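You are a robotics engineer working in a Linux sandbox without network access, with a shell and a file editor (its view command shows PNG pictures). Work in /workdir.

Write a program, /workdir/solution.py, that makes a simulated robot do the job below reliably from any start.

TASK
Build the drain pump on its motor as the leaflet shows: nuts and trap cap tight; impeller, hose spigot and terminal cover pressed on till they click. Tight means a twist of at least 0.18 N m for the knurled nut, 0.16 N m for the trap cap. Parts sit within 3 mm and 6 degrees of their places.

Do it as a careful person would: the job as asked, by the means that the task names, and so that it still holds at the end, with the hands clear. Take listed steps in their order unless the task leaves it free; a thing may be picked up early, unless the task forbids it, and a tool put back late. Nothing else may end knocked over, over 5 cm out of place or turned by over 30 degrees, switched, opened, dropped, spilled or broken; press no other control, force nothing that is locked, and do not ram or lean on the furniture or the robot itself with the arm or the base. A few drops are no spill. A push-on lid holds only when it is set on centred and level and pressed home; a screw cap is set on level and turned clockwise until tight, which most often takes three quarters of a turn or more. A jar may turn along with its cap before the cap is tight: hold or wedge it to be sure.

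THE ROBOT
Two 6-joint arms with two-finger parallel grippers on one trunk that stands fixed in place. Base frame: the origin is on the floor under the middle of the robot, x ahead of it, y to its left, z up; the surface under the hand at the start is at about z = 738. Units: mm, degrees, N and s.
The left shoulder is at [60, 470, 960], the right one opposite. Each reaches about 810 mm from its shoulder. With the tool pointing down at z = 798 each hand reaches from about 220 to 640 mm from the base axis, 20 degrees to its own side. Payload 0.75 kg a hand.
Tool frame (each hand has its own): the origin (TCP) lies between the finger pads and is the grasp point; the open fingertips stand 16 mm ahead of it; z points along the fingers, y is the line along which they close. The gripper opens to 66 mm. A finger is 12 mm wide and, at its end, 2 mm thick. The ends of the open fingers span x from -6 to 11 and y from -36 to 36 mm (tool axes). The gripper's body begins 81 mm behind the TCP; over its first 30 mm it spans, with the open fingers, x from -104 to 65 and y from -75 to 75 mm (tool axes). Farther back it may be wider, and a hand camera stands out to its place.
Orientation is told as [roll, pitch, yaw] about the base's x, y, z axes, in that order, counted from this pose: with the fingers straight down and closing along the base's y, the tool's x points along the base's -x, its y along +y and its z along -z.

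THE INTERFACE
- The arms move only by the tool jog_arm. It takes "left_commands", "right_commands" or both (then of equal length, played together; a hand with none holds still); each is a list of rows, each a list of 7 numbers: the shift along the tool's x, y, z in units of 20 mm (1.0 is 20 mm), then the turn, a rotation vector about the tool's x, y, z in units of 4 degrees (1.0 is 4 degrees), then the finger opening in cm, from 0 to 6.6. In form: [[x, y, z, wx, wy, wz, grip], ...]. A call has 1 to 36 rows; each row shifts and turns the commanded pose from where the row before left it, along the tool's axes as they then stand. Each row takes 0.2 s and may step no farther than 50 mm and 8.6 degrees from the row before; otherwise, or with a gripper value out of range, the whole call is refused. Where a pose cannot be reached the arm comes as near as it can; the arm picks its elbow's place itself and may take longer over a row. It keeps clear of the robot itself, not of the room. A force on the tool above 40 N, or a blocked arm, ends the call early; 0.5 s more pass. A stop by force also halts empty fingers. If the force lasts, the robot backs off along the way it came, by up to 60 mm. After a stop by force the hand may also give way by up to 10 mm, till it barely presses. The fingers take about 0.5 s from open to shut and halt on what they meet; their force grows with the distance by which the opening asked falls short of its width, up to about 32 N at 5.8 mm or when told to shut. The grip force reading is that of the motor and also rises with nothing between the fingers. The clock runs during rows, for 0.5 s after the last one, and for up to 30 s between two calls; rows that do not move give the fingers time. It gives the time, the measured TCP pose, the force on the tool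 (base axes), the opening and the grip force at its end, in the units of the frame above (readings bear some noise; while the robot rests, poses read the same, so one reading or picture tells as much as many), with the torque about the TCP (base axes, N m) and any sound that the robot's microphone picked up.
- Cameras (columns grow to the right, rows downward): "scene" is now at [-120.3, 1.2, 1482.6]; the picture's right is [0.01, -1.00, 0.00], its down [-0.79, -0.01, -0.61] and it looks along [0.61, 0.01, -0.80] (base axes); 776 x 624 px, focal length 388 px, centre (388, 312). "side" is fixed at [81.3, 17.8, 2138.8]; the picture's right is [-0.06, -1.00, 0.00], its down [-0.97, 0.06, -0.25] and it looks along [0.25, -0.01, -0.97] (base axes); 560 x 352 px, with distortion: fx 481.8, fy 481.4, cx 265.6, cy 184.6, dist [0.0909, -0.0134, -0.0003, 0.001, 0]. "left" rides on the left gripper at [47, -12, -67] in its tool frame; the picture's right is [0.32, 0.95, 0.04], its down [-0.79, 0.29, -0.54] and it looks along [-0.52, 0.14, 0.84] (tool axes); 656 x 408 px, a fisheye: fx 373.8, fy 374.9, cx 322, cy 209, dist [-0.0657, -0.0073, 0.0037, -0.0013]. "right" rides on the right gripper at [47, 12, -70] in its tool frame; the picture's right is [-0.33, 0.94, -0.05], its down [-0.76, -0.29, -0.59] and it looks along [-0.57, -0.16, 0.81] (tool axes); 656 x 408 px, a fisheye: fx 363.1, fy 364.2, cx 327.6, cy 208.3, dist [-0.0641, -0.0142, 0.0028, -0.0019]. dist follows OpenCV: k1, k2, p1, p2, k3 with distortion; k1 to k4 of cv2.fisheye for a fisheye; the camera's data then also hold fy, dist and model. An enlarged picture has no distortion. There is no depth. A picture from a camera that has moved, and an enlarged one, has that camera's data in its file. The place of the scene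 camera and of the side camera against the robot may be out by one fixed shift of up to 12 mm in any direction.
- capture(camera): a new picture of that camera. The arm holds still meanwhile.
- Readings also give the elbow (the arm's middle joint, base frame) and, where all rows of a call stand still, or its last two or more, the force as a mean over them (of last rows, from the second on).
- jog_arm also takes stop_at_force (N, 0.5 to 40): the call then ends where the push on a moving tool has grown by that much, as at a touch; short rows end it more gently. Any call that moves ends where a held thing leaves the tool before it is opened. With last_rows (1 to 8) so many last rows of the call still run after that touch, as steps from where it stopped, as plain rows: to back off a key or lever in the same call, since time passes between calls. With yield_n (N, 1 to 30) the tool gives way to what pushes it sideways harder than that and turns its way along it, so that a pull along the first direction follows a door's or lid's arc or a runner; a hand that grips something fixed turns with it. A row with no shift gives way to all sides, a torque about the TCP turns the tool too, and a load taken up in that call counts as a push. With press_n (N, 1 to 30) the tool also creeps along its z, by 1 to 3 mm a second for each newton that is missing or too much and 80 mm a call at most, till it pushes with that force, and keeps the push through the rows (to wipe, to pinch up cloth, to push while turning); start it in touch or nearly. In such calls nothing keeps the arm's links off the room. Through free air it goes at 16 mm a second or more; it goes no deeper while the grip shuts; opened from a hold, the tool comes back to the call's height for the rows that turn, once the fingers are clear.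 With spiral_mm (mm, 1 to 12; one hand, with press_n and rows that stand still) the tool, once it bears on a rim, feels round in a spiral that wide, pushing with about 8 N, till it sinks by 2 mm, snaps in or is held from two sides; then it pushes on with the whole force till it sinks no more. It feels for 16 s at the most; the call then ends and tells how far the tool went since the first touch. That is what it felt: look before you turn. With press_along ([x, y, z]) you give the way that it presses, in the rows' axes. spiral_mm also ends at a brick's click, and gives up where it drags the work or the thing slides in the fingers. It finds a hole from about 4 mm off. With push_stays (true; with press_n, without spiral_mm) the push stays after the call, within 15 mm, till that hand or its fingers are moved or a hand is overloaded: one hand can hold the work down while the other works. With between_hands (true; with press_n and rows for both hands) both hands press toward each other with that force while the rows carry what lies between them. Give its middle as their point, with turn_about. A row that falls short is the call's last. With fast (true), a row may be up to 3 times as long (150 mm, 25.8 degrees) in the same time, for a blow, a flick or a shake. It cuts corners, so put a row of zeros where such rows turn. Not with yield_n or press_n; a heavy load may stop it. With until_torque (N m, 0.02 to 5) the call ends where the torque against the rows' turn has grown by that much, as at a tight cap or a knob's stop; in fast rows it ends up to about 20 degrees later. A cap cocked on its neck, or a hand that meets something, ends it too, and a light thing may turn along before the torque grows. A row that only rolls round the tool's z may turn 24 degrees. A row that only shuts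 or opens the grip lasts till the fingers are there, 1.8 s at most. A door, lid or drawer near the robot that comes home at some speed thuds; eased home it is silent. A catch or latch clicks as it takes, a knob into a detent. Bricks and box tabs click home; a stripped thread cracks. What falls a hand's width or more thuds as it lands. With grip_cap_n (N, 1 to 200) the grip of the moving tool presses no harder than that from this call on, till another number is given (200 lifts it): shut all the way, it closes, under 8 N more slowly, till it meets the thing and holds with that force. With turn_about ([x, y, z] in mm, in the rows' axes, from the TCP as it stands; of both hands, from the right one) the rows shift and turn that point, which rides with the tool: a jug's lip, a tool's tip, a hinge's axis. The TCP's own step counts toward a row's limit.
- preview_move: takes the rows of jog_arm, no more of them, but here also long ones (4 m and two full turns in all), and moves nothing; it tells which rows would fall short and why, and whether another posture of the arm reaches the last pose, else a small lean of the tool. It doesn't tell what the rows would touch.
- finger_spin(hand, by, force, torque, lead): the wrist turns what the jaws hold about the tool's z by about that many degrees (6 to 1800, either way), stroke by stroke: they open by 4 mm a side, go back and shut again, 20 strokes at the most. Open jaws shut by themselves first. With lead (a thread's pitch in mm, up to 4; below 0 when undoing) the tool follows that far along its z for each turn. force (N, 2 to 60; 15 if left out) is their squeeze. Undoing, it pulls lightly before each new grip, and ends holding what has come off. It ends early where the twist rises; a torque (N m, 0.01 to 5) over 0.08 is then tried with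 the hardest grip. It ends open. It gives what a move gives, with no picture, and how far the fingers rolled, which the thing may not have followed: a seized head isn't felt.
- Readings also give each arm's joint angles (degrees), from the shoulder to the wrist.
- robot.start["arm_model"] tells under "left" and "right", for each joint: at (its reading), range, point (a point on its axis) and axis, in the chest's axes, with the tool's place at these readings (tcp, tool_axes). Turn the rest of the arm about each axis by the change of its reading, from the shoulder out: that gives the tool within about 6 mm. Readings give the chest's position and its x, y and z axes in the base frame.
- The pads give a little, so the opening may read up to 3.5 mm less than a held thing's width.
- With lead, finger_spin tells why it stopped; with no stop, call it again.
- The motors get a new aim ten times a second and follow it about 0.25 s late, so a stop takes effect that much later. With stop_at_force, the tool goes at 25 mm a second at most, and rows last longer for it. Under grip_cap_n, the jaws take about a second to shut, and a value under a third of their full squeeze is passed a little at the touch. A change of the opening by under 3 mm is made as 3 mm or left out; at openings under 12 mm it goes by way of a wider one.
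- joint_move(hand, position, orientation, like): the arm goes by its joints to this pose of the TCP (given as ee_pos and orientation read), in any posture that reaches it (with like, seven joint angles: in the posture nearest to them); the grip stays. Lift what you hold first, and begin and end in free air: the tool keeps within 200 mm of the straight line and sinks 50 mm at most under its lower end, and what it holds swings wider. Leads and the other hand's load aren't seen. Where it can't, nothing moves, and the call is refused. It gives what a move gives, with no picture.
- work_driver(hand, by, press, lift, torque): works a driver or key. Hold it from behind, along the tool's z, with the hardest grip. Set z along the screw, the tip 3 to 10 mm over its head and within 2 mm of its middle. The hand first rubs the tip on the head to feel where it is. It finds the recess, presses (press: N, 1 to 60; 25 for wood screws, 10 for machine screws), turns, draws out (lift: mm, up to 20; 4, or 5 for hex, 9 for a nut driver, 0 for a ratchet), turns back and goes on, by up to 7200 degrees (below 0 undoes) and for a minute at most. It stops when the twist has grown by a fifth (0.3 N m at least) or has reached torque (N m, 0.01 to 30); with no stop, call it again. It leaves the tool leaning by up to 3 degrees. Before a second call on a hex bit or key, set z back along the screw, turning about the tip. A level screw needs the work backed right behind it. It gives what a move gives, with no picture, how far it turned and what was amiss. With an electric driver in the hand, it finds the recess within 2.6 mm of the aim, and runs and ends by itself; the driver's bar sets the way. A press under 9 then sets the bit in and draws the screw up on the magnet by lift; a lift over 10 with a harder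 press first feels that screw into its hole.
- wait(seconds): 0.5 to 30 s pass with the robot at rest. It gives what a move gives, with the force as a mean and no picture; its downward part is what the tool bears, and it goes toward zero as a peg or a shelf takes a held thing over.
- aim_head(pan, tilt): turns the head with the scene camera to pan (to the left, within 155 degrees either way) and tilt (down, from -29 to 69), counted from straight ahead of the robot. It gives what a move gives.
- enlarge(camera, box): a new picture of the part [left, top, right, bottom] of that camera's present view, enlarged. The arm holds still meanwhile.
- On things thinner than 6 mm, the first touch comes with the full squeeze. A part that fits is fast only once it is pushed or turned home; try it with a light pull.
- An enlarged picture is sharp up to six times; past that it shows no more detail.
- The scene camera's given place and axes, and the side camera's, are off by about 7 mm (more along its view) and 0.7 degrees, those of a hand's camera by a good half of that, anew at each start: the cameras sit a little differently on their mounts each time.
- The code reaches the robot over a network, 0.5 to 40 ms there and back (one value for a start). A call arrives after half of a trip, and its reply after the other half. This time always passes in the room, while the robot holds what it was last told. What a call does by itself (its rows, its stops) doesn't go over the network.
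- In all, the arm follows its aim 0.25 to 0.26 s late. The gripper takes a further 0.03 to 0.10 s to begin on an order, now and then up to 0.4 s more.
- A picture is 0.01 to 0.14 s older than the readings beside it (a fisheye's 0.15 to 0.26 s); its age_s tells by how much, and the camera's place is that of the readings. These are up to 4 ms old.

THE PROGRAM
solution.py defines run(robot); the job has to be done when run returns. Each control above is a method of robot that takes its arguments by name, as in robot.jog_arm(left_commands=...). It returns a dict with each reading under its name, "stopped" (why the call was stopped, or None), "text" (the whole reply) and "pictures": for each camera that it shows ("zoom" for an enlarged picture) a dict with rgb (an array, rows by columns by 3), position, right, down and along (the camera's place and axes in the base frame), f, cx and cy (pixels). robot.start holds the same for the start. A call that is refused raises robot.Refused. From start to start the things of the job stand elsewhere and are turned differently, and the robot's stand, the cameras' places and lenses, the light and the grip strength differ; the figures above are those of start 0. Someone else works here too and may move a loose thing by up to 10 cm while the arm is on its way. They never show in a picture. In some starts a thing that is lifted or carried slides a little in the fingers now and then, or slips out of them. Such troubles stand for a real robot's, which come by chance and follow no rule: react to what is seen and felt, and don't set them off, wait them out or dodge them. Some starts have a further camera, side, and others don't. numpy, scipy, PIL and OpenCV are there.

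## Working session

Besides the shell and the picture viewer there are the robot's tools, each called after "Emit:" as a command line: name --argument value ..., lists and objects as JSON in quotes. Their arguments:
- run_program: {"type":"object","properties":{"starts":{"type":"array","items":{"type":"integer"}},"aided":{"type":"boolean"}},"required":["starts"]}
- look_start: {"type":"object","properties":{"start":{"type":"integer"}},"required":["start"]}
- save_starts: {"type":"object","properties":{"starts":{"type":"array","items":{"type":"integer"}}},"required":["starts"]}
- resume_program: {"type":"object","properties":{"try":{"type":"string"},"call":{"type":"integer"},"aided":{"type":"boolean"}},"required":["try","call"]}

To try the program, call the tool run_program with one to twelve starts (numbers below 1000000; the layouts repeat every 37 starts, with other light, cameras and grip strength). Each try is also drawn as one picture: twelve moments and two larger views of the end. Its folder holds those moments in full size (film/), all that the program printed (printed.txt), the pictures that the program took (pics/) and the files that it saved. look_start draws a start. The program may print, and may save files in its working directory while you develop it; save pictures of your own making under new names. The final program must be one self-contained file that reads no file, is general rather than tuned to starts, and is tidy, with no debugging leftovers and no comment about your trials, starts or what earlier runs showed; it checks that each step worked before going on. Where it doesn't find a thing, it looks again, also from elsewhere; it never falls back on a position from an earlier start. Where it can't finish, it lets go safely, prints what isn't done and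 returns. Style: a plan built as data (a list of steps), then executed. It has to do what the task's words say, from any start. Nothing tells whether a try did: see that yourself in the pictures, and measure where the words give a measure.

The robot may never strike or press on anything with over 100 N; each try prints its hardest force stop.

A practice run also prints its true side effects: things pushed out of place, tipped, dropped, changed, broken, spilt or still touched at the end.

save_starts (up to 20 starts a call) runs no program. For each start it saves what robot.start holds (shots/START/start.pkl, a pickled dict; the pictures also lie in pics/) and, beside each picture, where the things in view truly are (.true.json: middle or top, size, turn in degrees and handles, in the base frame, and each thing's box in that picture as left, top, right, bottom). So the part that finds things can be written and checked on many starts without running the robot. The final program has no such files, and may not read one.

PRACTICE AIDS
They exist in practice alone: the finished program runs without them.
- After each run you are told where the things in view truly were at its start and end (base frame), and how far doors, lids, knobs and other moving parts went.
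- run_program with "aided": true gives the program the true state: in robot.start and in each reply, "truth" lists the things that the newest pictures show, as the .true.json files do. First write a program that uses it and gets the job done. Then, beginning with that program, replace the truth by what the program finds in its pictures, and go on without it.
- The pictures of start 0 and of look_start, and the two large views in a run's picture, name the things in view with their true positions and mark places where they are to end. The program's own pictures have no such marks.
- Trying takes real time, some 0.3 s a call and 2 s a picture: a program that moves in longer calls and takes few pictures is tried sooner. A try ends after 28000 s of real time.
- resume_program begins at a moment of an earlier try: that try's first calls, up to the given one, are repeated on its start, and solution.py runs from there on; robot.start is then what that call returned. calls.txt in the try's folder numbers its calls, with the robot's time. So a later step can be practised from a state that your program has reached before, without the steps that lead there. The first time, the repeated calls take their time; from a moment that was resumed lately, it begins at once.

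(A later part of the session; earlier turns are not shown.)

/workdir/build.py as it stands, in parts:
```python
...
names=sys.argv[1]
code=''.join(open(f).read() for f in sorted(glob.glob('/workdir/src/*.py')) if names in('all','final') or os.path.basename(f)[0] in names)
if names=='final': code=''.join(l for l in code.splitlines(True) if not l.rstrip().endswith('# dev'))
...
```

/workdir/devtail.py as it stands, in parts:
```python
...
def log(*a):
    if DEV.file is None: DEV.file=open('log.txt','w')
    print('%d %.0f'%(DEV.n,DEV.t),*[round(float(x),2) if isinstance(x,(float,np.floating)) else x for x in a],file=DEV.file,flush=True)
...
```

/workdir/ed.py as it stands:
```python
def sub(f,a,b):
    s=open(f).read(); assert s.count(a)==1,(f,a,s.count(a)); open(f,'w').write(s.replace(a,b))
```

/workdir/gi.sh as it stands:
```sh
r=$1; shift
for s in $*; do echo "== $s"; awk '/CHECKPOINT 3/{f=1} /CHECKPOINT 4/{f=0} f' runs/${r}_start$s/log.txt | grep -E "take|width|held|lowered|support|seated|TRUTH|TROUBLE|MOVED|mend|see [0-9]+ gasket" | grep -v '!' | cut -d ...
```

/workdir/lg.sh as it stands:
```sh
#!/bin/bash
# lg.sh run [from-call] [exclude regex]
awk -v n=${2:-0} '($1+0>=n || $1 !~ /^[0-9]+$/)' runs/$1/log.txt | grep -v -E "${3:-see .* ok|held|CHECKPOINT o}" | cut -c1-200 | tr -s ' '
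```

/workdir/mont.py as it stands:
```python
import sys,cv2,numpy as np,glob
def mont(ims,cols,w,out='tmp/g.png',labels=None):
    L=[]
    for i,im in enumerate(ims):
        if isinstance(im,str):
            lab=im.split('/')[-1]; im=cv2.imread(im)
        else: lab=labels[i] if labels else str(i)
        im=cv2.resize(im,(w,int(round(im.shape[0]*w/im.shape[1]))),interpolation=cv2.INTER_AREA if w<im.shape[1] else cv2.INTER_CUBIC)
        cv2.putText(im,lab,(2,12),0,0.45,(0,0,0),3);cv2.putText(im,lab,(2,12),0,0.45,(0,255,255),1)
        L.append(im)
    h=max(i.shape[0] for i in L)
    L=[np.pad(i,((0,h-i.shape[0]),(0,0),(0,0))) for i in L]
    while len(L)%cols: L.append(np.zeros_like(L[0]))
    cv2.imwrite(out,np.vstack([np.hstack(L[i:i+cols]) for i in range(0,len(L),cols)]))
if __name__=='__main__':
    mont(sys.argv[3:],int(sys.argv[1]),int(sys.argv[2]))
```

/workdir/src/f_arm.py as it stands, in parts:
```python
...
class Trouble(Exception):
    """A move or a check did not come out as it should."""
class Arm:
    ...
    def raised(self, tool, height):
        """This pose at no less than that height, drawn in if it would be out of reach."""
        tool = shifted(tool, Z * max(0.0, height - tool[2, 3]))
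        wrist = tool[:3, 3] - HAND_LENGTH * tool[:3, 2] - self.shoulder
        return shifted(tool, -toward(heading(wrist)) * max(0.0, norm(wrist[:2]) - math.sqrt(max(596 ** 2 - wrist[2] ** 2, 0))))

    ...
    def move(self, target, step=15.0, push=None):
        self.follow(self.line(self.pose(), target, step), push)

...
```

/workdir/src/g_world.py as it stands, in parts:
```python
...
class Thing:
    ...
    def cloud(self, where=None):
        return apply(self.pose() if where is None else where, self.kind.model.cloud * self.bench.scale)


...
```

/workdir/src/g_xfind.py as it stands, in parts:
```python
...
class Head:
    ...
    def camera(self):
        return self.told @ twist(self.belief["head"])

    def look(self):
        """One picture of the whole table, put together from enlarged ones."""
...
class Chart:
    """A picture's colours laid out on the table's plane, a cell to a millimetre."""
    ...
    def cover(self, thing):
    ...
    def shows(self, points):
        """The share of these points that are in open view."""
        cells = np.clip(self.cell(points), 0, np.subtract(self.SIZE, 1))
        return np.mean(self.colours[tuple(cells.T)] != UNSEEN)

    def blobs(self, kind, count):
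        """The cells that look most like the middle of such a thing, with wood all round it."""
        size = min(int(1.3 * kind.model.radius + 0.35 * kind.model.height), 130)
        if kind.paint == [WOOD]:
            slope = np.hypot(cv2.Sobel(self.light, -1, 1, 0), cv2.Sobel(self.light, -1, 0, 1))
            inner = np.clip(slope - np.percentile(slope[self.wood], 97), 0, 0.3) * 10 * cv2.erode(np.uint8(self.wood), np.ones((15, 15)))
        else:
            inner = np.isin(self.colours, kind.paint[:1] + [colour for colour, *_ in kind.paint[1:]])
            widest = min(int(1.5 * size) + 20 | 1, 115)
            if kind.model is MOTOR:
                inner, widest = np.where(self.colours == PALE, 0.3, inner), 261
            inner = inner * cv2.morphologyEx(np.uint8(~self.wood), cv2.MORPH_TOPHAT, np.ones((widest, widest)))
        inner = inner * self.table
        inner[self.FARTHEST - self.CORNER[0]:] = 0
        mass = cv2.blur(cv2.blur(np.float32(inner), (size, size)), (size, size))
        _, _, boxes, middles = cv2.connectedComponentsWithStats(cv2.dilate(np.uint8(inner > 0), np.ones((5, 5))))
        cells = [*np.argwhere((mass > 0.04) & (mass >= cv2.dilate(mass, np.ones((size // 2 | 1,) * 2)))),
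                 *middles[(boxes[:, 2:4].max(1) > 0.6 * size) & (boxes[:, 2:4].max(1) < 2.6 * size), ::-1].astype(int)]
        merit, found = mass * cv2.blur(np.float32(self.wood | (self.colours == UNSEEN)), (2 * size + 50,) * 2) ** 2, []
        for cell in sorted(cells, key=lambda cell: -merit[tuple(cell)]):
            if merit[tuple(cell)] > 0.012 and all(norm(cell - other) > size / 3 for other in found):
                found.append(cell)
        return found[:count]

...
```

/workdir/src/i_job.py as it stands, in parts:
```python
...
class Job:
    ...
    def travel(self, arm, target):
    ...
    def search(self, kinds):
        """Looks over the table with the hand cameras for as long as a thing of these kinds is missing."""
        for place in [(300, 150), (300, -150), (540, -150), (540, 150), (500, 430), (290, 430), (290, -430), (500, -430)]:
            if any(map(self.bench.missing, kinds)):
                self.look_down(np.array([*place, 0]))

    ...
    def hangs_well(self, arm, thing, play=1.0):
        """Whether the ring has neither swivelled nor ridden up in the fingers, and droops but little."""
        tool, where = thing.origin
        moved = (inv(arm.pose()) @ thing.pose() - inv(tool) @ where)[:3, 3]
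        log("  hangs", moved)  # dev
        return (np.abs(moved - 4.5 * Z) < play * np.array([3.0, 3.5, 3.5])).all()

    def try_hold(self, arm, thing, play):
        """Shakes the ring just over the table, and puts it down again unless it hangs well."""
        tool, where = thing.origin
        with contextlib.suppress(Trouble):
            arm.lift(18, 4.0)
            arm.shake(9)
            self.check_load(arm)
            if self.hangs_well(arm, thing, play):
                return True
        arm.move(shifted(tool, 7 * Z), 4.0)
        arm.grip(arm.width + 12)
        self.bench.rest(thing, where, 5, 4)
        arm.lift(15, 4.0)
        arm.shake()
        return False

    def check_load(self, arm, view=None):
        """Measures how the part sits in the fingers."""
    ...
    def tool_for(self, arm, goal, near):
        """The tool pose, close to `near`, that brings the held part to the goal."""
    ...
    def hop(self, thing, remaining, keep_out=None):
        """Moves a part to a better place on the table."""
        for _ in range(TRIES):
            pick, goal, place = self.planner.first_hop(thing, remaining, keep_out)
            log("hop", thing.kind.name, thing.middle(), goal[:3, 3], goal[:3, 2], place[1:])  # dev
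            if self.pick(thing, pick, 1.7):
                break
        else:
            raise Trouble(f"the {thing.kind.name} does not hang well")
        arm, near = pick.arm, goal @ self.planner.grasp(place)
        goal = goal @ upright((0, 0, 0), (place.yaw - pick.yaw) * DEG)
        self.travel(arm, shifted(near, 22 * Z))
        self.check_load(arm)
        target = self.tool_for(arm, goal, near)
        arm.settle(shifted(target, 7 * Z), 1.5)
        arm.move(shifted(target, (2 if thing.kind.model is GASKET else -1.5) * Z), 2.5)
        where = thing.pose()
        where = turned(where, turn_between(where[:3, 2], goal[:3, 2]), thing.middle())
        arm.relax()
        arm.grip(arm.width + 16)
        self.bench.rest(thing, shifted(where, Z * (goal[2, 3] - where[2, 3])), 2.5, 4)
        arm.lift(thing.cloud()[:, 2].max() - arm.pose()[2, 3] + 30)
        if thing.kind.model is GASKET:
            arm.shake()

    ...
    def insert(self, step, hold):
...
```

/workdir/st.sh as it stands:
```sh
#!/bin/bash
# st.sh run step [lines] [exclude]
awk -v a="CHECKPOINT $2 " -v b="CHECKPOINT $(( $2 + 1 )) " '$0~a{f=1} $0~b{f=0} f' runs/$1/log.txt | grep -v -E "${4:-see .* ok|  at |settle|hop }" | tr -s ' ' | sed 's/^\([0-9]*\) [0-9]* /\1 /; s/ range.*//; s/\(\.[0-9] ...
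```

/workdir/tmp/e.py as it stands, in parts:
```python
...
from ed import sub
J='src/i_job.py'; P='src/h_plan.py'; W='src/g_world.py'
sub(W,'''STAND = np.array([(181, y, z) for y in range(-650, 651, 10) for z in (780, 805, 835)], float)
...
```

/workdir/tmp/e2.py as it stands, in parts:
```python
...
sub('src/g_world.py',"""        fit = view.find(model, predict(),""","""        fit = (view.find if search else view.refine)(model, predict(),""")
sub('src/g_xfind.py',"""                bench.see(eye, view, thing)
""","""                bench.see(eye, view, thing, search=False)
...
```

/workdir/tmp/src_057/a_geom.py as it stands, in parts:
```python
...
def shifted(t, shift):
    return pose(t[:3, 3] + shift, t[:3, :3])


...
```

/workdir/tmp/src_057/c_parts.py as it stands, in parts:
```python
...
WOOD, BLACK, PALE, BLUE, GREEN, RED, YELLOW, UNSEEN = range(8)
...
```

```bash
cd /workdir && cat > /tmp/e1.py <<'EOF'
import sys; sys.path.insert(0,'/workdir')
from ed import sub
sub('src/i_job.py','''            self.check_load(arm)
            if self.hangs_well(arm, thing, play):
                return True
''','''            self.check_load(arm)
            # A wall that is pinched flat clings to the finger afterwards.
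            if self.hangs_well(arm, thing, play) and arm.holding > 1.3:
                return True
''')
sub('src/i_job.py','''        self.travel(arm, shifted(near, 22 * Z))
        self.check_load(arm)
        target = self.tool_for(arm, goal, near)
''','''        self.travel(arm, arm.raised(shifted(near, 66 * Z), 0))
        if Chart(self.bench, arm.look(goal[:3, 3], 33), arm.camera()).taken(thing.cloud(goal)):
            self.planner.tried.append(near)
            raise Trouble(f"something lies where the {thing.kind.name} was to go")
        arm.move(shifted(near, 22 * Z))
        self.check_load(arm)
        target = self.tool_for(arm, goal, near)
''')
sub('src/g_xfind.py','''    def blobs(self, kind, count):
''','''    def taken(self, points):
        """Whether something that is not known to be there lies on the table under these points."""
        for thing in self.bench.things:
            self.cover(thing)
        outline = cv2.convexHull(np.int32(points[:, 1::-1] - self.CORNER[::-1]))
        strange = cv2.morphologyEx(np.uint8(~self.wood & (self.colours != UNSEEN)), cv2.MORPH_OPEN, np.ones((11, 11)))
        log("  taken", cv2.countNonZero(strange & cv2.dilate(cv2.fillConvexPoly(0 * strange, outline, 1), np.ones((15, 15)))), self.shows(points))  # dev
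        return cv2.countNonZero(strange & cv2.dilate(cv2.fillConvexPoly(0 * strange, outline, 1), np.ones((15, 15)))) > 150

    def blobs(self, kind, count):
''')
EOF
python /tmp/e1.py && python build.py all devtail.py "run=guarded(resumed('/workdir/runs/060_startK/cp/3.pkl', 3, 4))"
```

```text
import ok 2044 lines
```

Emit:
resume_program --try "060_start5" --call 230 --aided true

```text
start 5: the program ran to its end; ended at 825 s after 324 calls; force stops 0; side effects: the hand isn't clear of dp impeller; picture: runs/063_start5/film.png
truly, at the start (base frame, mm): pump motor middle [405.0, 19.0, 799.0], turned -175.0 degrees; magnet rotor middle [410.0, 352.0, 772.0], turned -111.0 degrees; shaft seal middle [464.0, 457.0, 747.0]; gasket ring middle [580.0, 373.0, 743.0]; pump housing middle [527.0, 228.0, 778.0], turned 99.0 degrees; check valve middle [353.0, -153.0, 753.0], turned -19.0 degrees; coin strainer middle [583.0, 60.0, 760.0], turned 76.0 degrees; impeller middle [400.0, 264.0, 751.0], turned -174.0 degrees; knurled nut middle [409.0, -311.0, 747.0], turned -40.0 degrees; knurled nut middle [332.0, -286.0, 747.0], turned -165.0 degrees; knurled nut middle [555.0, -202.0, 747.0], turned -127.0 degrees; hose spigot middle [485.0, -200.0, 756.0], turned -147.0 degrees; trap cap middle [275.0, -384.0, 754.0], turned -155.0 degrees; terminal cover middle [539.0, -74.0, 750.0], turned -31.0 degrees; rotor block middle [347.0, 204.0, 750.0], turned -94.0 degrees
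truly, at the end (base frame, mm): pump motor middle [350.0, -80.0, 799.0], turned 174.0 degrees; magnet rotor middle [344.0, -97.0, 815.0], turned 12.0 degrees; shaft seal middle [340.0, -83.0, 815.0]; gasket ring middle [347.0, -90.0, 799.0]; pump housing middle [527.0, 228.0, 778.0], turned 99.0 degrees; check valve middle [516.0, -333.0, 753.0], turned -34.0 degrees; coin strainer middle [583.0, 60.0, 760.0], turned 76.0 degrees; impeller middle [335.0, -65.0, 820.0], turned -171.0 degrees; knurled nut middle [409.0, -311.0, 747.0], turned -40.0 degrees; knurled nut middle [332.0, -286.0, 747.0], turned -165.0 degrees; knurled nut middle [555.0, -202.0, 747.0], turned -127.0 degrees; hose spigot middle [485.0, -200.0, 756.0], turned -147.0 degrees; trap cap middle [275.0, -384.0, 754.0], turned -155.0 degrees; terminal cover middle [539.0, -74.0, 750.0], turned -31.0 degrees; rotor block middle [347.0, 204.0, 750.0], turned -94.0 degrees; leaflet middle [752.0, 19.0, 870.0], turned -94.0 degrees
Trouble: the gasket ring is not where it was.
Trouble: the gasket ring is not where it was.
Trouble: the gasket ring is not where it was.
Trouble: the gasket ring is not in the hand as it was.
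Trouble: the gasket ring is not where it was.
Trouble: the gasket ring is not where it was.
Trouble: the gasket ring is not where it was.
EXC Trouble('too many attempts have failed')
```

```bash
cd /workdir && ./st.sh 063_start5 3 90 'see [0-9]+ (motor|magnet|shaft|housing|knurled|check|coin|trap|hose|terminal|rotor|impeller)|  at |hop |found'
```

```text
230 CHECKPOINT 3 call 230
230 take gasket ring left 0 345 (7, 4, 3, 1.8, 0, 27)
236 see 37 gasket ring ok 0.6 1060 [ 0.6 0.7 0. -0.2 0.6 0.1]
237 settle 1 [ 0.1 0.1 -0.0] [ 0. -0.0 -0.2 -0.0 0.2 -0.1]
238 settle 0 [0.1 0.2 0.7] [ 0. -0.0 -0.2 -0.0 0.2 -0.1]
240 down [0.1 0.1 0.1]
241 width 2.4 4.1 0.4
245 see 38 gasket ring ok 0.4 925 [ 0.3 1.6 -5.2 7.8 1.9 0.1]
245 held [ 3.1 -26.3 21.1] [ -1.8 -7.7 -56.7]
245 hangs [0.3 3.2 3.9]
249 taken 0 0.86
252 see 39 gasket ring ok 0.5 977 [ 0.6 -0.3 -2.4 2.3 -4.8 0.4]
252 held [ 3.1 -26.3 22.2] [ 2.0 -8.9 -56.5]
253 settle 1 [-0.2 0.5 -0.4] [ 0.0 -0.0 -0.0 -0.0 0.0 0.0]
258 take gasket ring right 15 75 (7, 4, 3, 1.8, 0, 27)
264 see 40 gasket ring ok 0.6 1141 [ 1.5 -1.2 1.5 -2.5 1. 0.1]
266 settle 2 [-0.2 0.3 0.9] [ 0.0 -0.2 0.2 -0.2 -0.1 0.2]
270 settle 3 [0.3 0.7 1.0] [ 0.0 0.0 -0.1 -0.2 -0.0 0.0]
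272 down [-0.8 0.6 -0.8]
273 width 2.8 4.1 0.2
277 see 41 gasket ring ok 0.5 874 [ 1.2 -2.2 -5.3 -11.5 0.2 0.1]
277 held [ 6.1 25.8 22.4] [-14.9 11.2 -54.1]
277 hangs [ 0.5 -2.0 4.7]
281 taken 0 0.83
284 see 42 gasket ring ok 0.5 933 [-0. 0.1 -0.8 -1.6 -1.3 -0.1]
284 held [ 6.4 25.7 22.9] [-13.8 12.1 -54.2]
285 settle 1 [ 0.6 0.3 -0.6] [-0.0 -0. -0.0 -0.0 0.0 0.0]
290 take gasket ring right 0 315 (7, 4, 3, 1.8, 0, 27)
294 see 43 gasket ring NO 0.3 1079 [-0.4 0.2 -0.9 -0.8 -1.5 -0. ]
294 see 43 gasket ring NO 0.3 1079 [-0.4 0.2 -0.9 -0.8 -1.5 0. ]
294 TROUBLE the gasket ring is not where it was
309 see 44 gasket ring ok 0.7 173 [-0.5 -0.3 0.8 1.7 3.9 -0. ]
314 see 45 gasket ring ok 0.4 346 [ 3.1 -1.2 -0.5 1.9 0.4 0.2]
314 take gasket ring right 0 0 (7, 4, 3, 1.8, 0, 27)
318 see 46 gasket ring NO 0.2 1039 [ 0.1 1. -5. 0.4 -2.4 -0. ]
318 see 46 gasket ring NO 0.2 1041 [-0. 1. -4.9 0.1 -2.4 -0.1]
318 TROUBLE the gasket ring is not where it was
333 see 47 gasket ring ok 0.7 173 [-0.6 1.6 1. 1.2 3.4 0.1]
338 see 48 gasket ring ok 0.5 337 [ 0.7 2.2 0.4 -0.2 -0.1 -0.1]
338 take gasket ring right 0 270 (7, 4, 3, 1.8, 0, 27)
342 see 49 gasket ring NO 0.2 1018 [ 0.1 -3.9 -3.6 1.6 0.5 -0. ]
342 see 49 gasket ring NO 0.2 1016 [-0. -4.2 -3.9 1.5 0.1 -0.1]
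342 TROUBLE the gasket ring is not where it was
357 see 50 gasket ring ok 0.7 173 [-0.2 -0.3 0.7 0.5 2.8 0.2]
362 see 51 gasket ring ok 0.5 326 [ 1.6 -1.3 -4.7 2.9 0.4 -0.3]
362 take gasket ring right 0 225 (7, 4, 3, 1.8, 0, 27)
366 see 52 gasket ring ok 0.3 1101 [-0.1 1.6 0.7 -2.2 0.7 0.9]
367 settle 1 [ 0.6 -0.3 -0.6] [-0.0 -0.0 -0. 0.2 0.0 -0.0]
368 settle 0 [ 0.0 -0.5 -0.3] [-0.0 -0.0 -0. 0.2 0.0 -0.0]
370 down [-0.6 -0.1 0.3]
371 width 2.1 4.1 0.8
375 see 53 gasket ring ok 0.6 862 [ 0.6 -1.5 -7. -9. -0.2 0. ]
375 held [ 3.8 26.3 22.4] [ 0.0 8.7 -56.6]
375 hangs [ 0.0 -1.7 5.7]
380 see 54 gasket ring NO 0.3 571 [ -1.5 0.2 -8.3 -3.9 -12.4 -0.5]
380 see 54 gasket ring NO 0.3 595 [ -3.7 0.3 -7.3 -7.3 -15.9 -1.1]
380 TROUBLE the gasket ring is not in the hand as it was
381 MOVED gasket ring [347.0, -98.0, 857.0] tilt None by 11.6
400 see 55 gasket ring ok 0.8 173 [-1.8 0.7 -0.4 0.7 1.8 -0. ]
405 take gasket ring right 0 45 (7, 4, 3, 1.8, 0, 27)
409 see 57 gasket ring ok 0.6 1074 [-0.3 0.1 -0.2 -1.4 -3.7 -0.1]
410 settle 1 [0.6 0.4 0.2] [ 0. -0.0 0.1 -0.0 -0.1 0.0]
412 settle 1 [ 0.7 -0.1 -0.4] [-0. -0.0 0.2 0.0 -0.1 0.0]
414 down [ 0.5 -0.3 0.3]
415 width 2.1 4.1 1.7
419 see 58 gasket ring ok 0.5 891 [ -1.3 -3. -4.1 -11.1 -2.8 -0.1]
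419 held [ 3.6 25.1 20.8] [ 2.7 10.8 -56.1]
419 hangs [ 1.2 -3.3 4.1]
423 see 59 gasket ring ok 0.4 542 [-0.9 -0.7 0.3 -3.8 -1.2 0. ]
423 held [ 4.1 24.8 20.9] [ 3.6 12.8 -55.7]
423 hangs [ 1.7 -3.6 4.2]
424 settle 1 [ 0.8 -0.0 -1.0] [ 0.0 -0.0 0.1 -0.0 -0.0 0.2]
426 see 60 gasket ring ok 0.4 547 [-0.4 -0.2 -0.1 -1.6 -0.1 -0.6]
426 held [ 4.3 24.7 21.1] [ 3.7 13.4 -55.5]
427 settle 0 [0. 0.4 0. ] [ 0.0 -0.0 0.1 -0.0 -0.0 0.2]
428 lowered [ 0.1 -0.5 2.7 ] 1.79
430 see 61 gasket ring ok 0.6 390 [-0.2 -0. 0.1 1.1 1.9 0.6]
430 held [ 4.5 24.7 21.1] [ 2.3 13.0 -55.7]
437 ! jog_arm {'stopped': 'stopped in row 3 (right hand): the held thing left the tool; the commanded pose is now the measured one
446 see 62 gasket ring ok 0.6 659 [ 1.1 -2.5 1.8 -2.5 -4.6 -0. ]
446 seated True [ 1.4 -2.2 0.4 ] 3.82
450 see 63 gasket ring NO 0.4 678 [-0.9 2.9 4.1 3.4 1.5 -0. ]
450 see 63 gasket ring ok 0.6 660 [ 0.4 0.1 -3.1 -3.8 7.2 0. ]
450 seated True [0.0 0.7 6.2] 8.52
450 TRUTH gasket ring [ 1.5 -2.5 1.1] tilt None yaw None motor [341.0, -88.0] 172.0
450 mend gasket ring [0.0 0.7 6.2] 330
450 take gasket ring right 0 330.0 (7.3, 58, 3.0, 0, 0, 0)
454 see 64 gasket ring ok 0.5 1103 [ 0.9 -4.1 -4.8 -0.7 -3.8 -2.5]
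461 settle 7 [0.7 0.9 3.4] [ 0.0 0.7 0.4 -0.0 0.0 -0.1]
471 settle 8 [1.7 1.0 3.7] [ 0.0 0.7 0.4 -0.0 0. 0.0]
```

```bash
cd /workdir && ./st.sh 063_start5 3 190 'see [0-9]+ (motor|magnet|shaft|housing|knurled|check|coin|trap|hose|terminal|rotor|impeller)|  at |hop |found' | sed -n 91,140p; cd runs/063_start5/v; python /workdir/mont.py 3 520 043.jpg 046.jpg 054.jpg 062.jpg 063.jpg 064.jpg
```

```text
473 down [-1.3 1.0 -0.1]
483 see 65 gasket ring ok 0.6 674 [ 0.7 -1.4 0.1 -2. 1.3 0. ]
483 seated True [ 0.6 -1.3 0.4] 1.74
487 see 66 gasket ring ok 0.6 622 [ 0.2 -0.3 -0.8 0.5 -0.7 -0. ]
487 seated True [ 0.7 -1.4 0.1] 1.37
487 TRUTH gasket ring [ 0.8 -1.7 0.1] tilt None yaw None motor [350.0, -80.0] 174.0
487 mend gasket ring [ 0.7 -1.4 0.1] 90
487 take gasket ring right 0 91.0 (7.3, 58, 3.0, 0, 0, 0)
491 see 67 gasket ring NO 0.2 997 [ 0.8 1. -1.4 2. 2.9 -0.2]
491 see 67 gasket ring NO 0.2 996 [ 0.8 1. -1.5 1.9 2.9 -2.1]
491 TROUBLE the gasket ring is not where it was
492 MOVED magnet rotor [344.0, -97.0, 815.0] tilt 82 by 27.05
492 MOVED shaft seal [340.0, -83.0, 815.0] tilt None by 21.58
492 MOVED impeller [335.0, -65.0, 820.0] tilt 82 by 32.11
514 see 70 gasket ring NO 0.3 580 [-0.5 0.1 -3.6 3. -1.5 0.6]
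514 see 70 gasket ring ok 0.3 597 [ 1.1 -6.2 -16.2 -26.7 -5.4 -0.2]
514 seated True [2.7 0.9 9.4] 4.29
518 see 71 gasket ring NO 0.2 614 [-1.8 -2.6 -7.4 -0.9 1.7 -0. ]
518 see 71 gasket ring NO 0.2 651 [ 5. -2. -11.4 0.6 0.5 0. ]
518 seated False [ 0.0 -0.0 21. ] 0.03
518 mend gasket ring [ 0.0 -0.0 21. ] 90
518 take gasket ring right 0 92.0 (7.3, 58, 3.0, 0, 0, 0)
522 see 72 gasket ring NO 0.2 1145 [ 2.3 -4.3 -11.1 6.1 6.3 -0.1]
522 see 72 gasket ring NO 0.2 1147 [ 2.3 -4.3 -11.2 6.2 6.2 -0.1]
522 TROUBLE the gasket ring is not where it was
523 MOVED magnet rotor [344.0, -97.0, 815.0] tilt 82 by 27.03
523 MOVED shaft seal [340.0, -83.0, 815.0] tilt None by 21.32
523 MOVED gasket ring [347.0, -90.0, 799.0] tilt None by 21.16
523 MOVED impeller [335.0, -65.0, 820.0] tilt 82 by 31.79
545 see 75 gasket ring NO 0.2 710 [ 0.4 3.8 -6.5 12.8 2.2 -0. ]
545 see 75 gasket ring ok 0.3 374 [ 1.1 -0.1 -9.1 -8.7 7.2 -0. ]
545 seated True [ 0.7 -0.6 5.5] 25.48
549 see 76 gasket ring NO 0.1 524 [-0.4 -0.6 -1.5 1.1 -0.6 -1. ]
549 see 76 gasket ring NO 0.2 659 [ 3.5 -1.4 -7.5 1.9 0.3 -0. ]
549 seated False [ 0.0 -0.0 14. ] 0.04
549 mend gasket ring [ 0.0 -0.0 14. ] 90
549 take gasket ring right 0 95.0 (7.3, 58, 3.0, 0, 0, 0)
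553 see 77 gasket ring NO 0.2 1167 [ 2.5 -3.8 -5.4 6.5 6. -0.2]
553 see 77 gasket ring NO 0.2 1176 [ 2.5 -3.9 -5.3 6.1 5.8 -0.2]
553 TROUBLE the gasket ring is not where it was
554 MOVED magnet rotor [344.0, -97.0, 815.0] tilt 82 by 27.02
554 MOVED shaft seal [340.0, -83.0, 815.0] tilt None by 21.29
554 MOVED gasket ring [347.0, -90.0, 799.0] tilt None by 14.6
554 MOVED impeller [335.0, -65.0, 820.0] tilt 82 by 31.76
554 Traceback (most recent call last):
 File "solution.py", line 2039, in g
 try: f(robot)
 ~^^^^^^^
 File "solution.py", line 2034, in g
 checkpoint(job,i); job.attempt(job.fit,PLAN[i])
```

View /workdir/tmp/g.png

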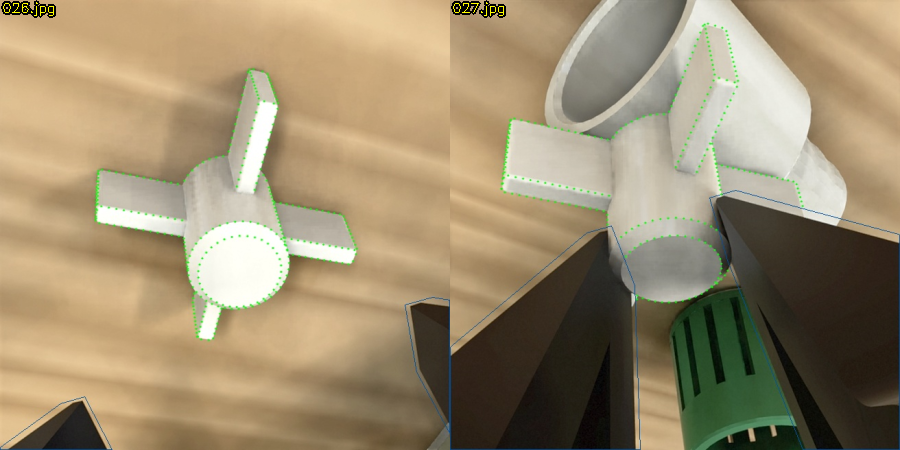

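```bash
cd /workdir && v=runs/063_start5/v; python mont.py 3 480 $v/043.jpg $v/046.jpg $v/054.jpg $v/063.jpg $v/066.jpg $v/067.jpg
```

```text
(no output)
```

View /workdir/tmp/g.png

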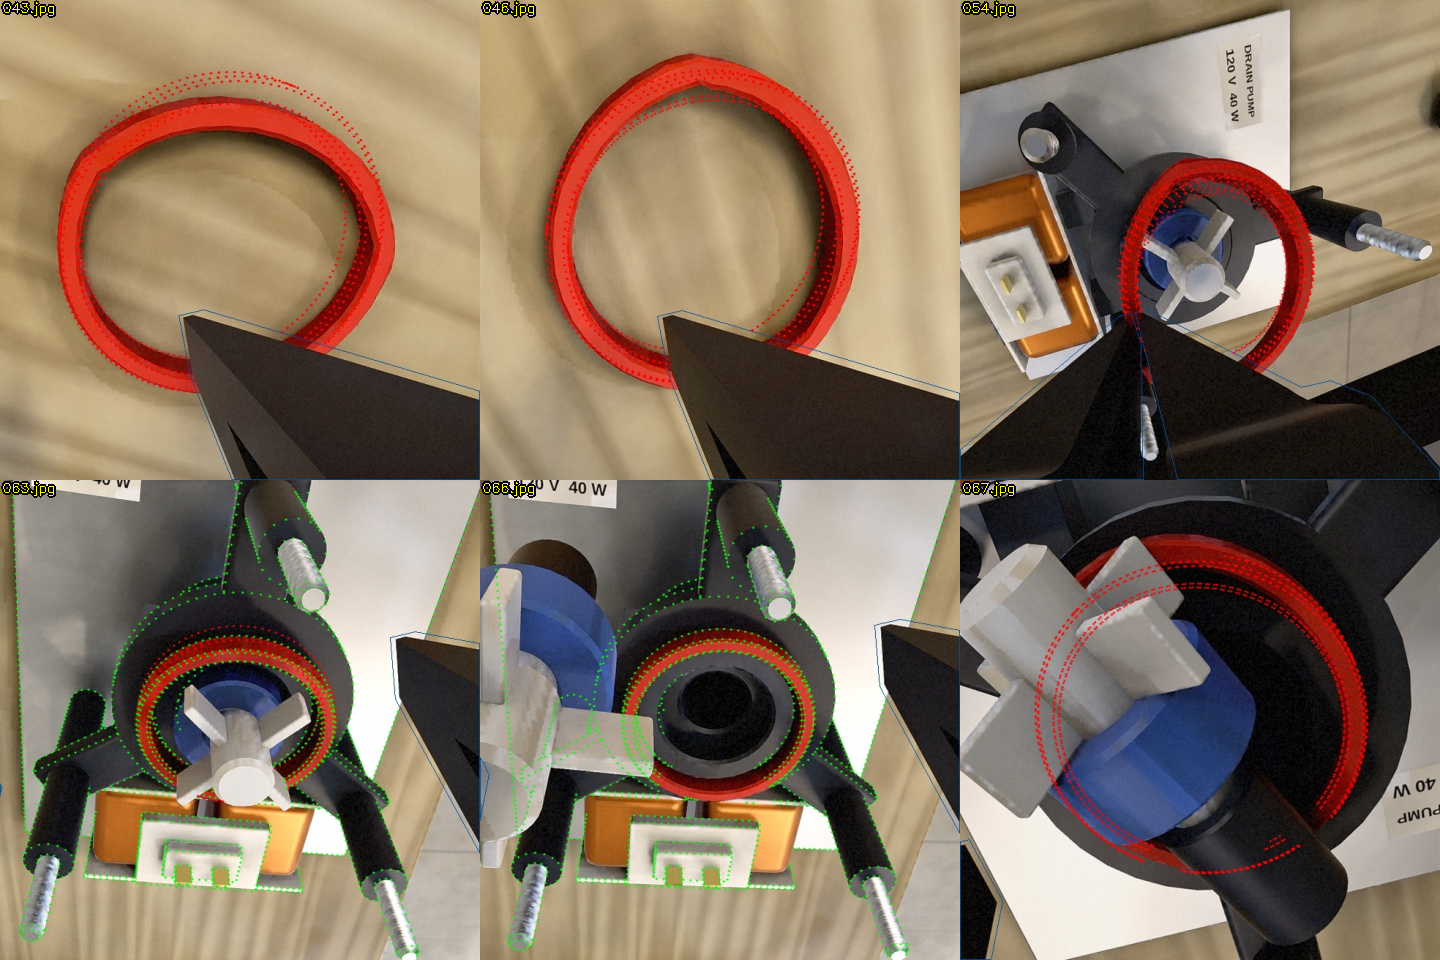

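```bash
cd /workdir && ls runs/063_start5/pics | head -8; ls runs/063_start5/pics | wc -l; cat > /tmp/t.py <<'EOF'
import cv2,numpy as np,glob,re
tiles=[]
for r in sorted(glob.glob('runs/0[56][06]_start*')):
    L=[l for l in open(r+'/log.txt') if re.search(r'see \d+ gasket ring ok.* Thing',l)]
    if not L: continue
    n=int(L[0].split()[3])
    im=cv2.imread(r+'/v/%03d.jpg'%n); raw=(255*(im/255.)**(1/.65))
    s=cv2.resize(raw,(230,230),interpolation=cv2.INTER_AREA)
    b,g,rr=np.log(s+8).transpose(2,0,1)
    red=rr-g-0.6*(g-b)
    t=np.hstack([cv2.resize(im,(230,230),interpolation=cv2.INTER_AREA),cv2.applyColorMap(np.uint8(np.clip(red/1.2,0,1)*255),cv2.COLORMAP_JET)])
    cv2.putText(t,r[5:],(2,12),0,0.45,(255,255,255)); tiles.append(t)
tiles=tiles[:15]
while len(tiles)%3: tiles.append(0*tiles[0])
cv2.imwrite('tmp/g.png',np.vstack([np.hstack(tiles[i:i+3]) for i in range(0,len(tiles),3)]))
EOF
python /tmp/t.py
```

```text
264_zoom.json
264_zoom.png
271_zoom.json
271_zoom.png
280_zoom.json
280_zoom.png
285_zoom.json
285_zoom.png
174
```

View /workdir/tmp/g.png

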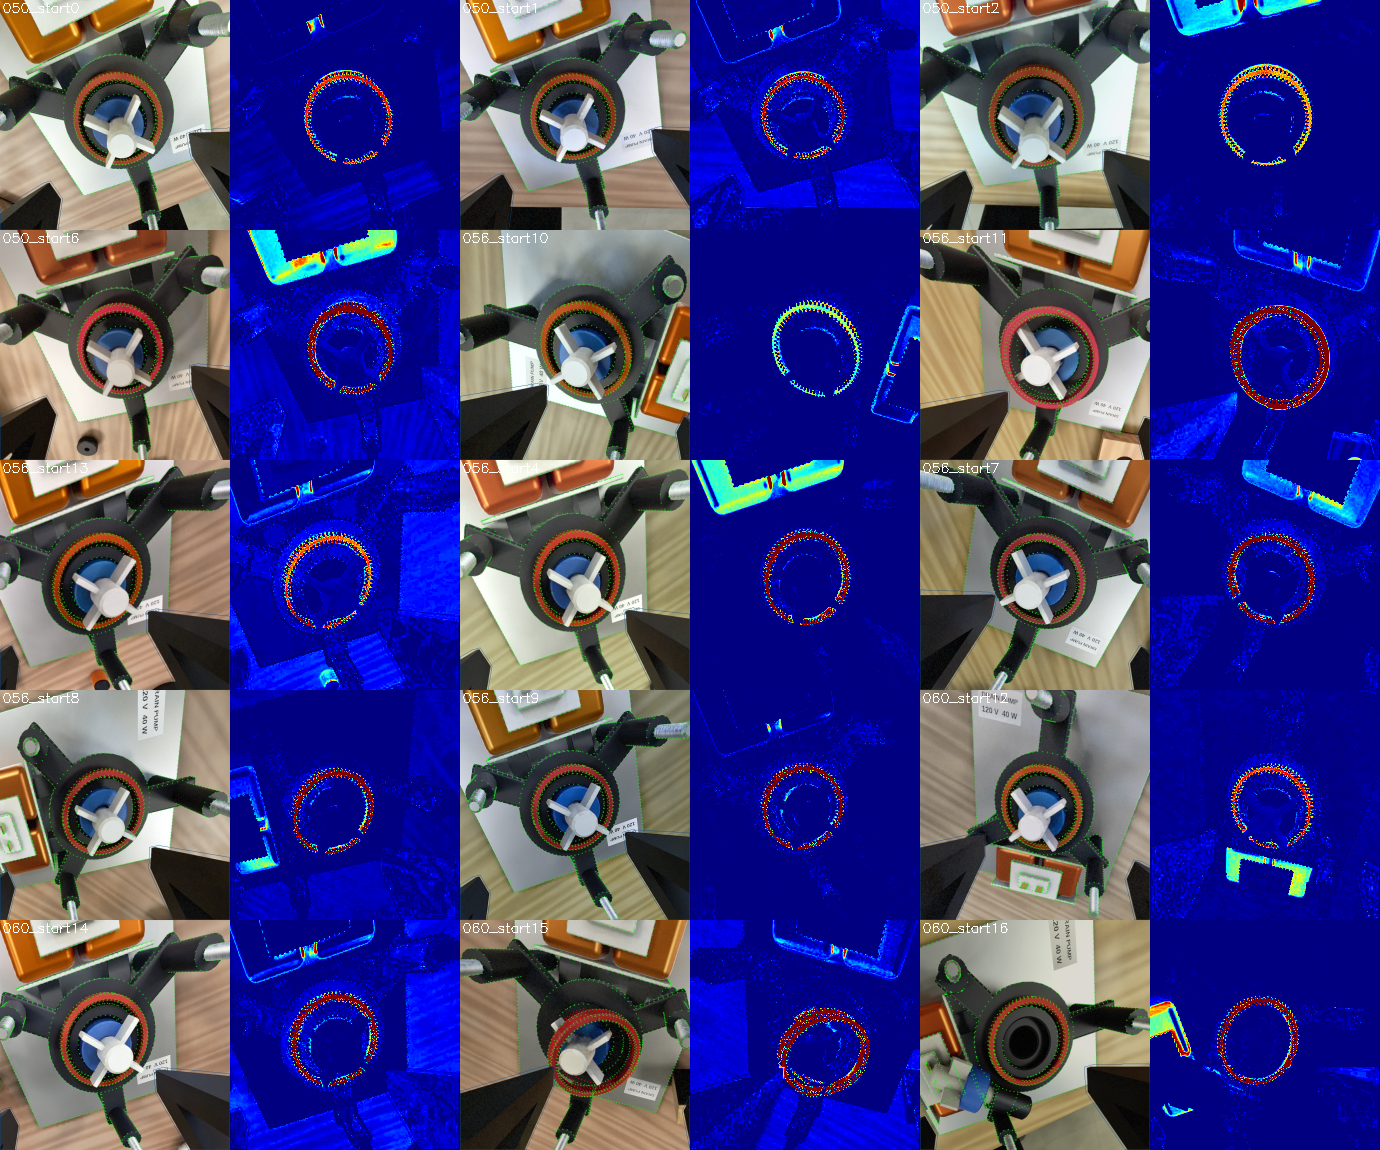

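```bash
cd /workdir && for r in runs/0{50,56,57,58,59,60,63}_start*; do echo "${r:5}: $(awk '/CHECKPOINT 3/{f=1} /CHECKPOINT 4/{f=0} f' $r/log.txt | grep -E 'TRUTH gasket|mend|left the tool.*}|seated' | cut -d' ' -f3- | sed 's/tilt None.*//; s/gasket ring//; s/.*left the tool.*/DROP/; s/seated True/s/; s/\(\.[0-9]\)[0-9]\([] ]\)/\1\2/g' | tr -s ' ' | head -12| tr '\n' ';' | cut -c1-420)"; done
```

```text
050_start0:  s [ 0.5 -0.2 -0.0] 3.73; s [ 0.4 -0.4 0.4] 2.63; TRUTH [ 0.2 -1.3 0.1] ;
050_start1:  s [-0.3 0.1 -0.0] 3.51; s [-0.4 -0.1 0.5] 2.3; TRUTH [ 0.2 -0.3 0.5] ;
050_start2:  s [-0.3 0.6 -0.2] 3.03; s [-0.4 0.4 0.1] 2.1; TRUTH [-0.3 0.6 0.3] ;
050_start3: 
050_start4: 
050_start5: 
050_start6:  s [ 0.3 -0.5 0.3] 3.8; s [ 0.3 -0.6 0.8] 1.42; TRUTH [ 0.3 -0.2 0.3] ;
056_start10:  s [0.4 0.9 0.5] 2.0; s [0.4 1.0 0.2 ] 1.81; TRUTH [-0. 1.3 -0.6] ;
056_start11:  s [2.1 2.5 2.9] 6.0; s [2.0 2.5 3.1] 8.9; TRUTH [-4.3 -1. 13.4] ;mend [2.0 2.5 3.1] 90;mend [2.0 2.5 3.1] 90;mend [2.0 2.5 3.1] 90;mend [2.0 2.5 3.1] 90;mend [2.0 2.6 3.1] 90;mend [2.0 2.5 3.1] 90;mend [2.0 2.5 3.1] 90;
056_start13:  s [ 0.6 -0.9 -0.3] 1.35; s [ 0.6 -0.9 -0.4] 1.04; TRUTH [ 1.1 -1.1 -0.1] ;
056_start4:  s [-0.6 -0.0 0.3] 0.54; s [-0.7 -0.1 0.4 ] 0.43; TRUTH [-0.1 -0.2 -0.1] ;
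056_start7:  s [-0.5 0.6 0.6] 0.86; s [-0.6 0.6 0.6] 0.79; TRUTH [-0.7 1. 0.3] ;
056_start8:  s [0.3 1. 0.7] 0.89; s [0.2 1. 0.7] 0.74; TRUTH [ 0.3 0.4 -0.3] ;
056_start9:  s [-0.2 -0.3 0.2 ] 0.85; s [-0.2 -0.2 0.0] 0.65; TRUTH [-0.2 -0.4 0.5] ;
057_start9: 
058_start11:  s [-0.9 0.5 0.2] 1.41; s [-0.9 0.5 0.2] 1.29; TRUTH [-0.9 0.5 -0.7] ;
059_start7:  seated False [-0.0 -0.0 28. ] 0.07; seated False [-0.0 0.9 7.4] 15.07; seated False [-0.0 0.9 7.4] 15.09; seated False [ 0.6 -0.7 7.4] 14.96; seated False [-0.7 0.6 7.4] 15.04; seated False [ 0.9 -0.0 7.4] 15.05; seated False [-0. -1. 7.4] 14.88; seated False [-0.0 0.9 7.4] 15.12; seated False [-0.0 0.9 7.4] 15.14; seated False [0. 0. 0.] 0.16; seated False [0. 0. 0.] 0.18; seated False [ 0.6 -0.7 7.4] 14.96;
060_start12:  s [-0.0 0.8 0.2] 0.87; s [-0.0 0.8 0.3] 0.72; TRUTH [0.6 1.1 0.1] ;
060_start14:  s [ 0.1 -0.6 0.1] 0.62; s [ 0.1 -0.7 0.2] 0.45; TRUTH [ 0.9 -0.2 -0.3] ;
060_start15:  s [-7.5 1.7 16.2] 32.97; s [-7.6 1.6 16.3] 33.17; TRUTH [-9.5 2.5 15. ] ; seated False [-0. -0.0 35. ] 0.08; seated False [-0. -0.0 7. ] 0.08; seated False [-0.2 -0.9 7.5 ] 14.93; seated False [-0.5 0.8 7.5 ] 15.06; seated False [-0.0 -0.0 7. ] 0.11; seated False [-0.5 0.8 7.5 ] 15.03; seated False [0. 0. 0.] 0.14; seated False [-0.5 0.8 7.5 ] 15.01; seated False [ 0.4 -0.8 7.5 ] 15.01;
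060_start16: DROP;DROP;DROP;DROP; s [0.1 1.1 0.4] 0.72; s [0.1 1.1 0.4] 0.65; TRUTH [-0.1 0.7 -0.7] ;
060_start17:  s [ 0.5 -0.5 -0.0] 1.3; s [ 0.5 -0.6 -0.0] 1.01; TRUTH [ 1. -0.8 -0.6] ;
060_start3:  s [ 0.7 -0.1 0.1] 4.66; s [ 0.9 0.0 -0.3] 3.85; TRUTH [ 0.7 0.8 -0.4] ;
060_start5: DROP;DROP;DROP;DROP;
063_start5: DROP; s [ 1.4 -2.2 0.4 ] 3.82; s [0.0 0.7 6.2] 8.52; TRUTH [ 1.5 -2.5 1.1] ;mend [0.0 0.7 6.2] 330; s [ 0.6 -1.3 0.4] 1.74; s [ 0.7 -1.4 0.1] 1.37; TRUTH [ 0.8 -1.7 0.1] ;mend [ 0.7 -1.4 0.1] 90; s [2.7 0.9 9.4] 4.29; seated False [ 0.0 -0.0 21. ] 0.03;mend [ 0.0 -0.0 21. ] 90;
```

```bash
cd /workdir && grep -E "^ *(42[6-9]|43[0-9]|44[0-6])\b" runs/063_start5/calls.txt | cut -c1-220; ./lg.sh 063_start5 426 'zzz' | head -14;  v=runs/063_start5/v; python mont.py 3 480 $v/060.jpg $v/061.jpg $v/062.jpg
```

```text
426 645.4 s enlarge
427 647.9 s jog_arm
428 649.4 s jog_arm
429 650.5 s wait
430 650.5 s enlarge
431 652.5 s jog_arm
432 654.3 s jog_arm
433 656.0 s jog_arm
434 657.8 s jog_arm
435 659.5 s jog_arm
436 661.2 s jog_arm
437 662.6 s jog_arm
438 663.6 s jog_arm
439 664.7 s jog_arm
440 665.9 s jog_arm
441 666.8 s jog_arm
442 668.4 s jog_arm
443 670.3 s jog_arm
444 671.6 s jog_arm
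445 672.7 s wait
446 672.7 s enlarge
426 645 see 60 gasket ring ok 0.45 547 [-0.4 -0.2 -0.1 -1.6 -0.1 -0.6] range -0.11 Arm 96
426 645 held [ 4.38 24.76 21.14] [ 3.74 13.46 -55.57]
426 645 see 60 motor ok 0.73 994 [-0.1 0.1 -0.1 -0. -0. -0. ] range 0.03 Bench 190
427 648 settle 0 [0. 0.41 0. ] [ 0.09 -0.07 0.11 -0.05 -0.01 0.28]
428 649 lowered [ 0.1 -0.57 2.7 ] 1.79
430 650 see 61 gasket ring ok 0.61 390 [-0.2 -0. 0.1 1.1 1.9 0.6] range -0.14 Arm 96
430 650 held [ 4.5 24.75 21.15] [ 2.3 13.06 -55.74]
430 650 see 61 motor ok 0.69 558 [-0.2 -0.4 0.2 -0. 0.1 -0.1] range -0.33 Bench 147
437 663 ! jog_arm {'stopped': 'stopped in row 3 (right hand): the held thing left the tool; the commanded pose is now the measured one', 'stopped in row 3 (right hand)': 'the held thing left the to
446 673 see 62 motor ok 0.7 1408 [0.1 0.3 0.1 0. 0.1 0.1] range 0.03 Bench 247
446 673 see 62 gasket ring ok 0.64 659 [ 1.1 -2.5 1.8 -2.5 -4.6 -0. ] range -1.02 Thing 195
446 673 seated True [ 1.41 -2.29 0.4 ] 3.82
450 678 see 63 motor ok 0.72 1728 [-0.1 0. -0.2 0. -0.1 -0. ] range 0.07 Bench 237
450 678 see 63 gasket ring NO 0.45 678 [-0.9 2.9 4.1 3.4 1.5 -0. ] range -2.62 Thing 190
```

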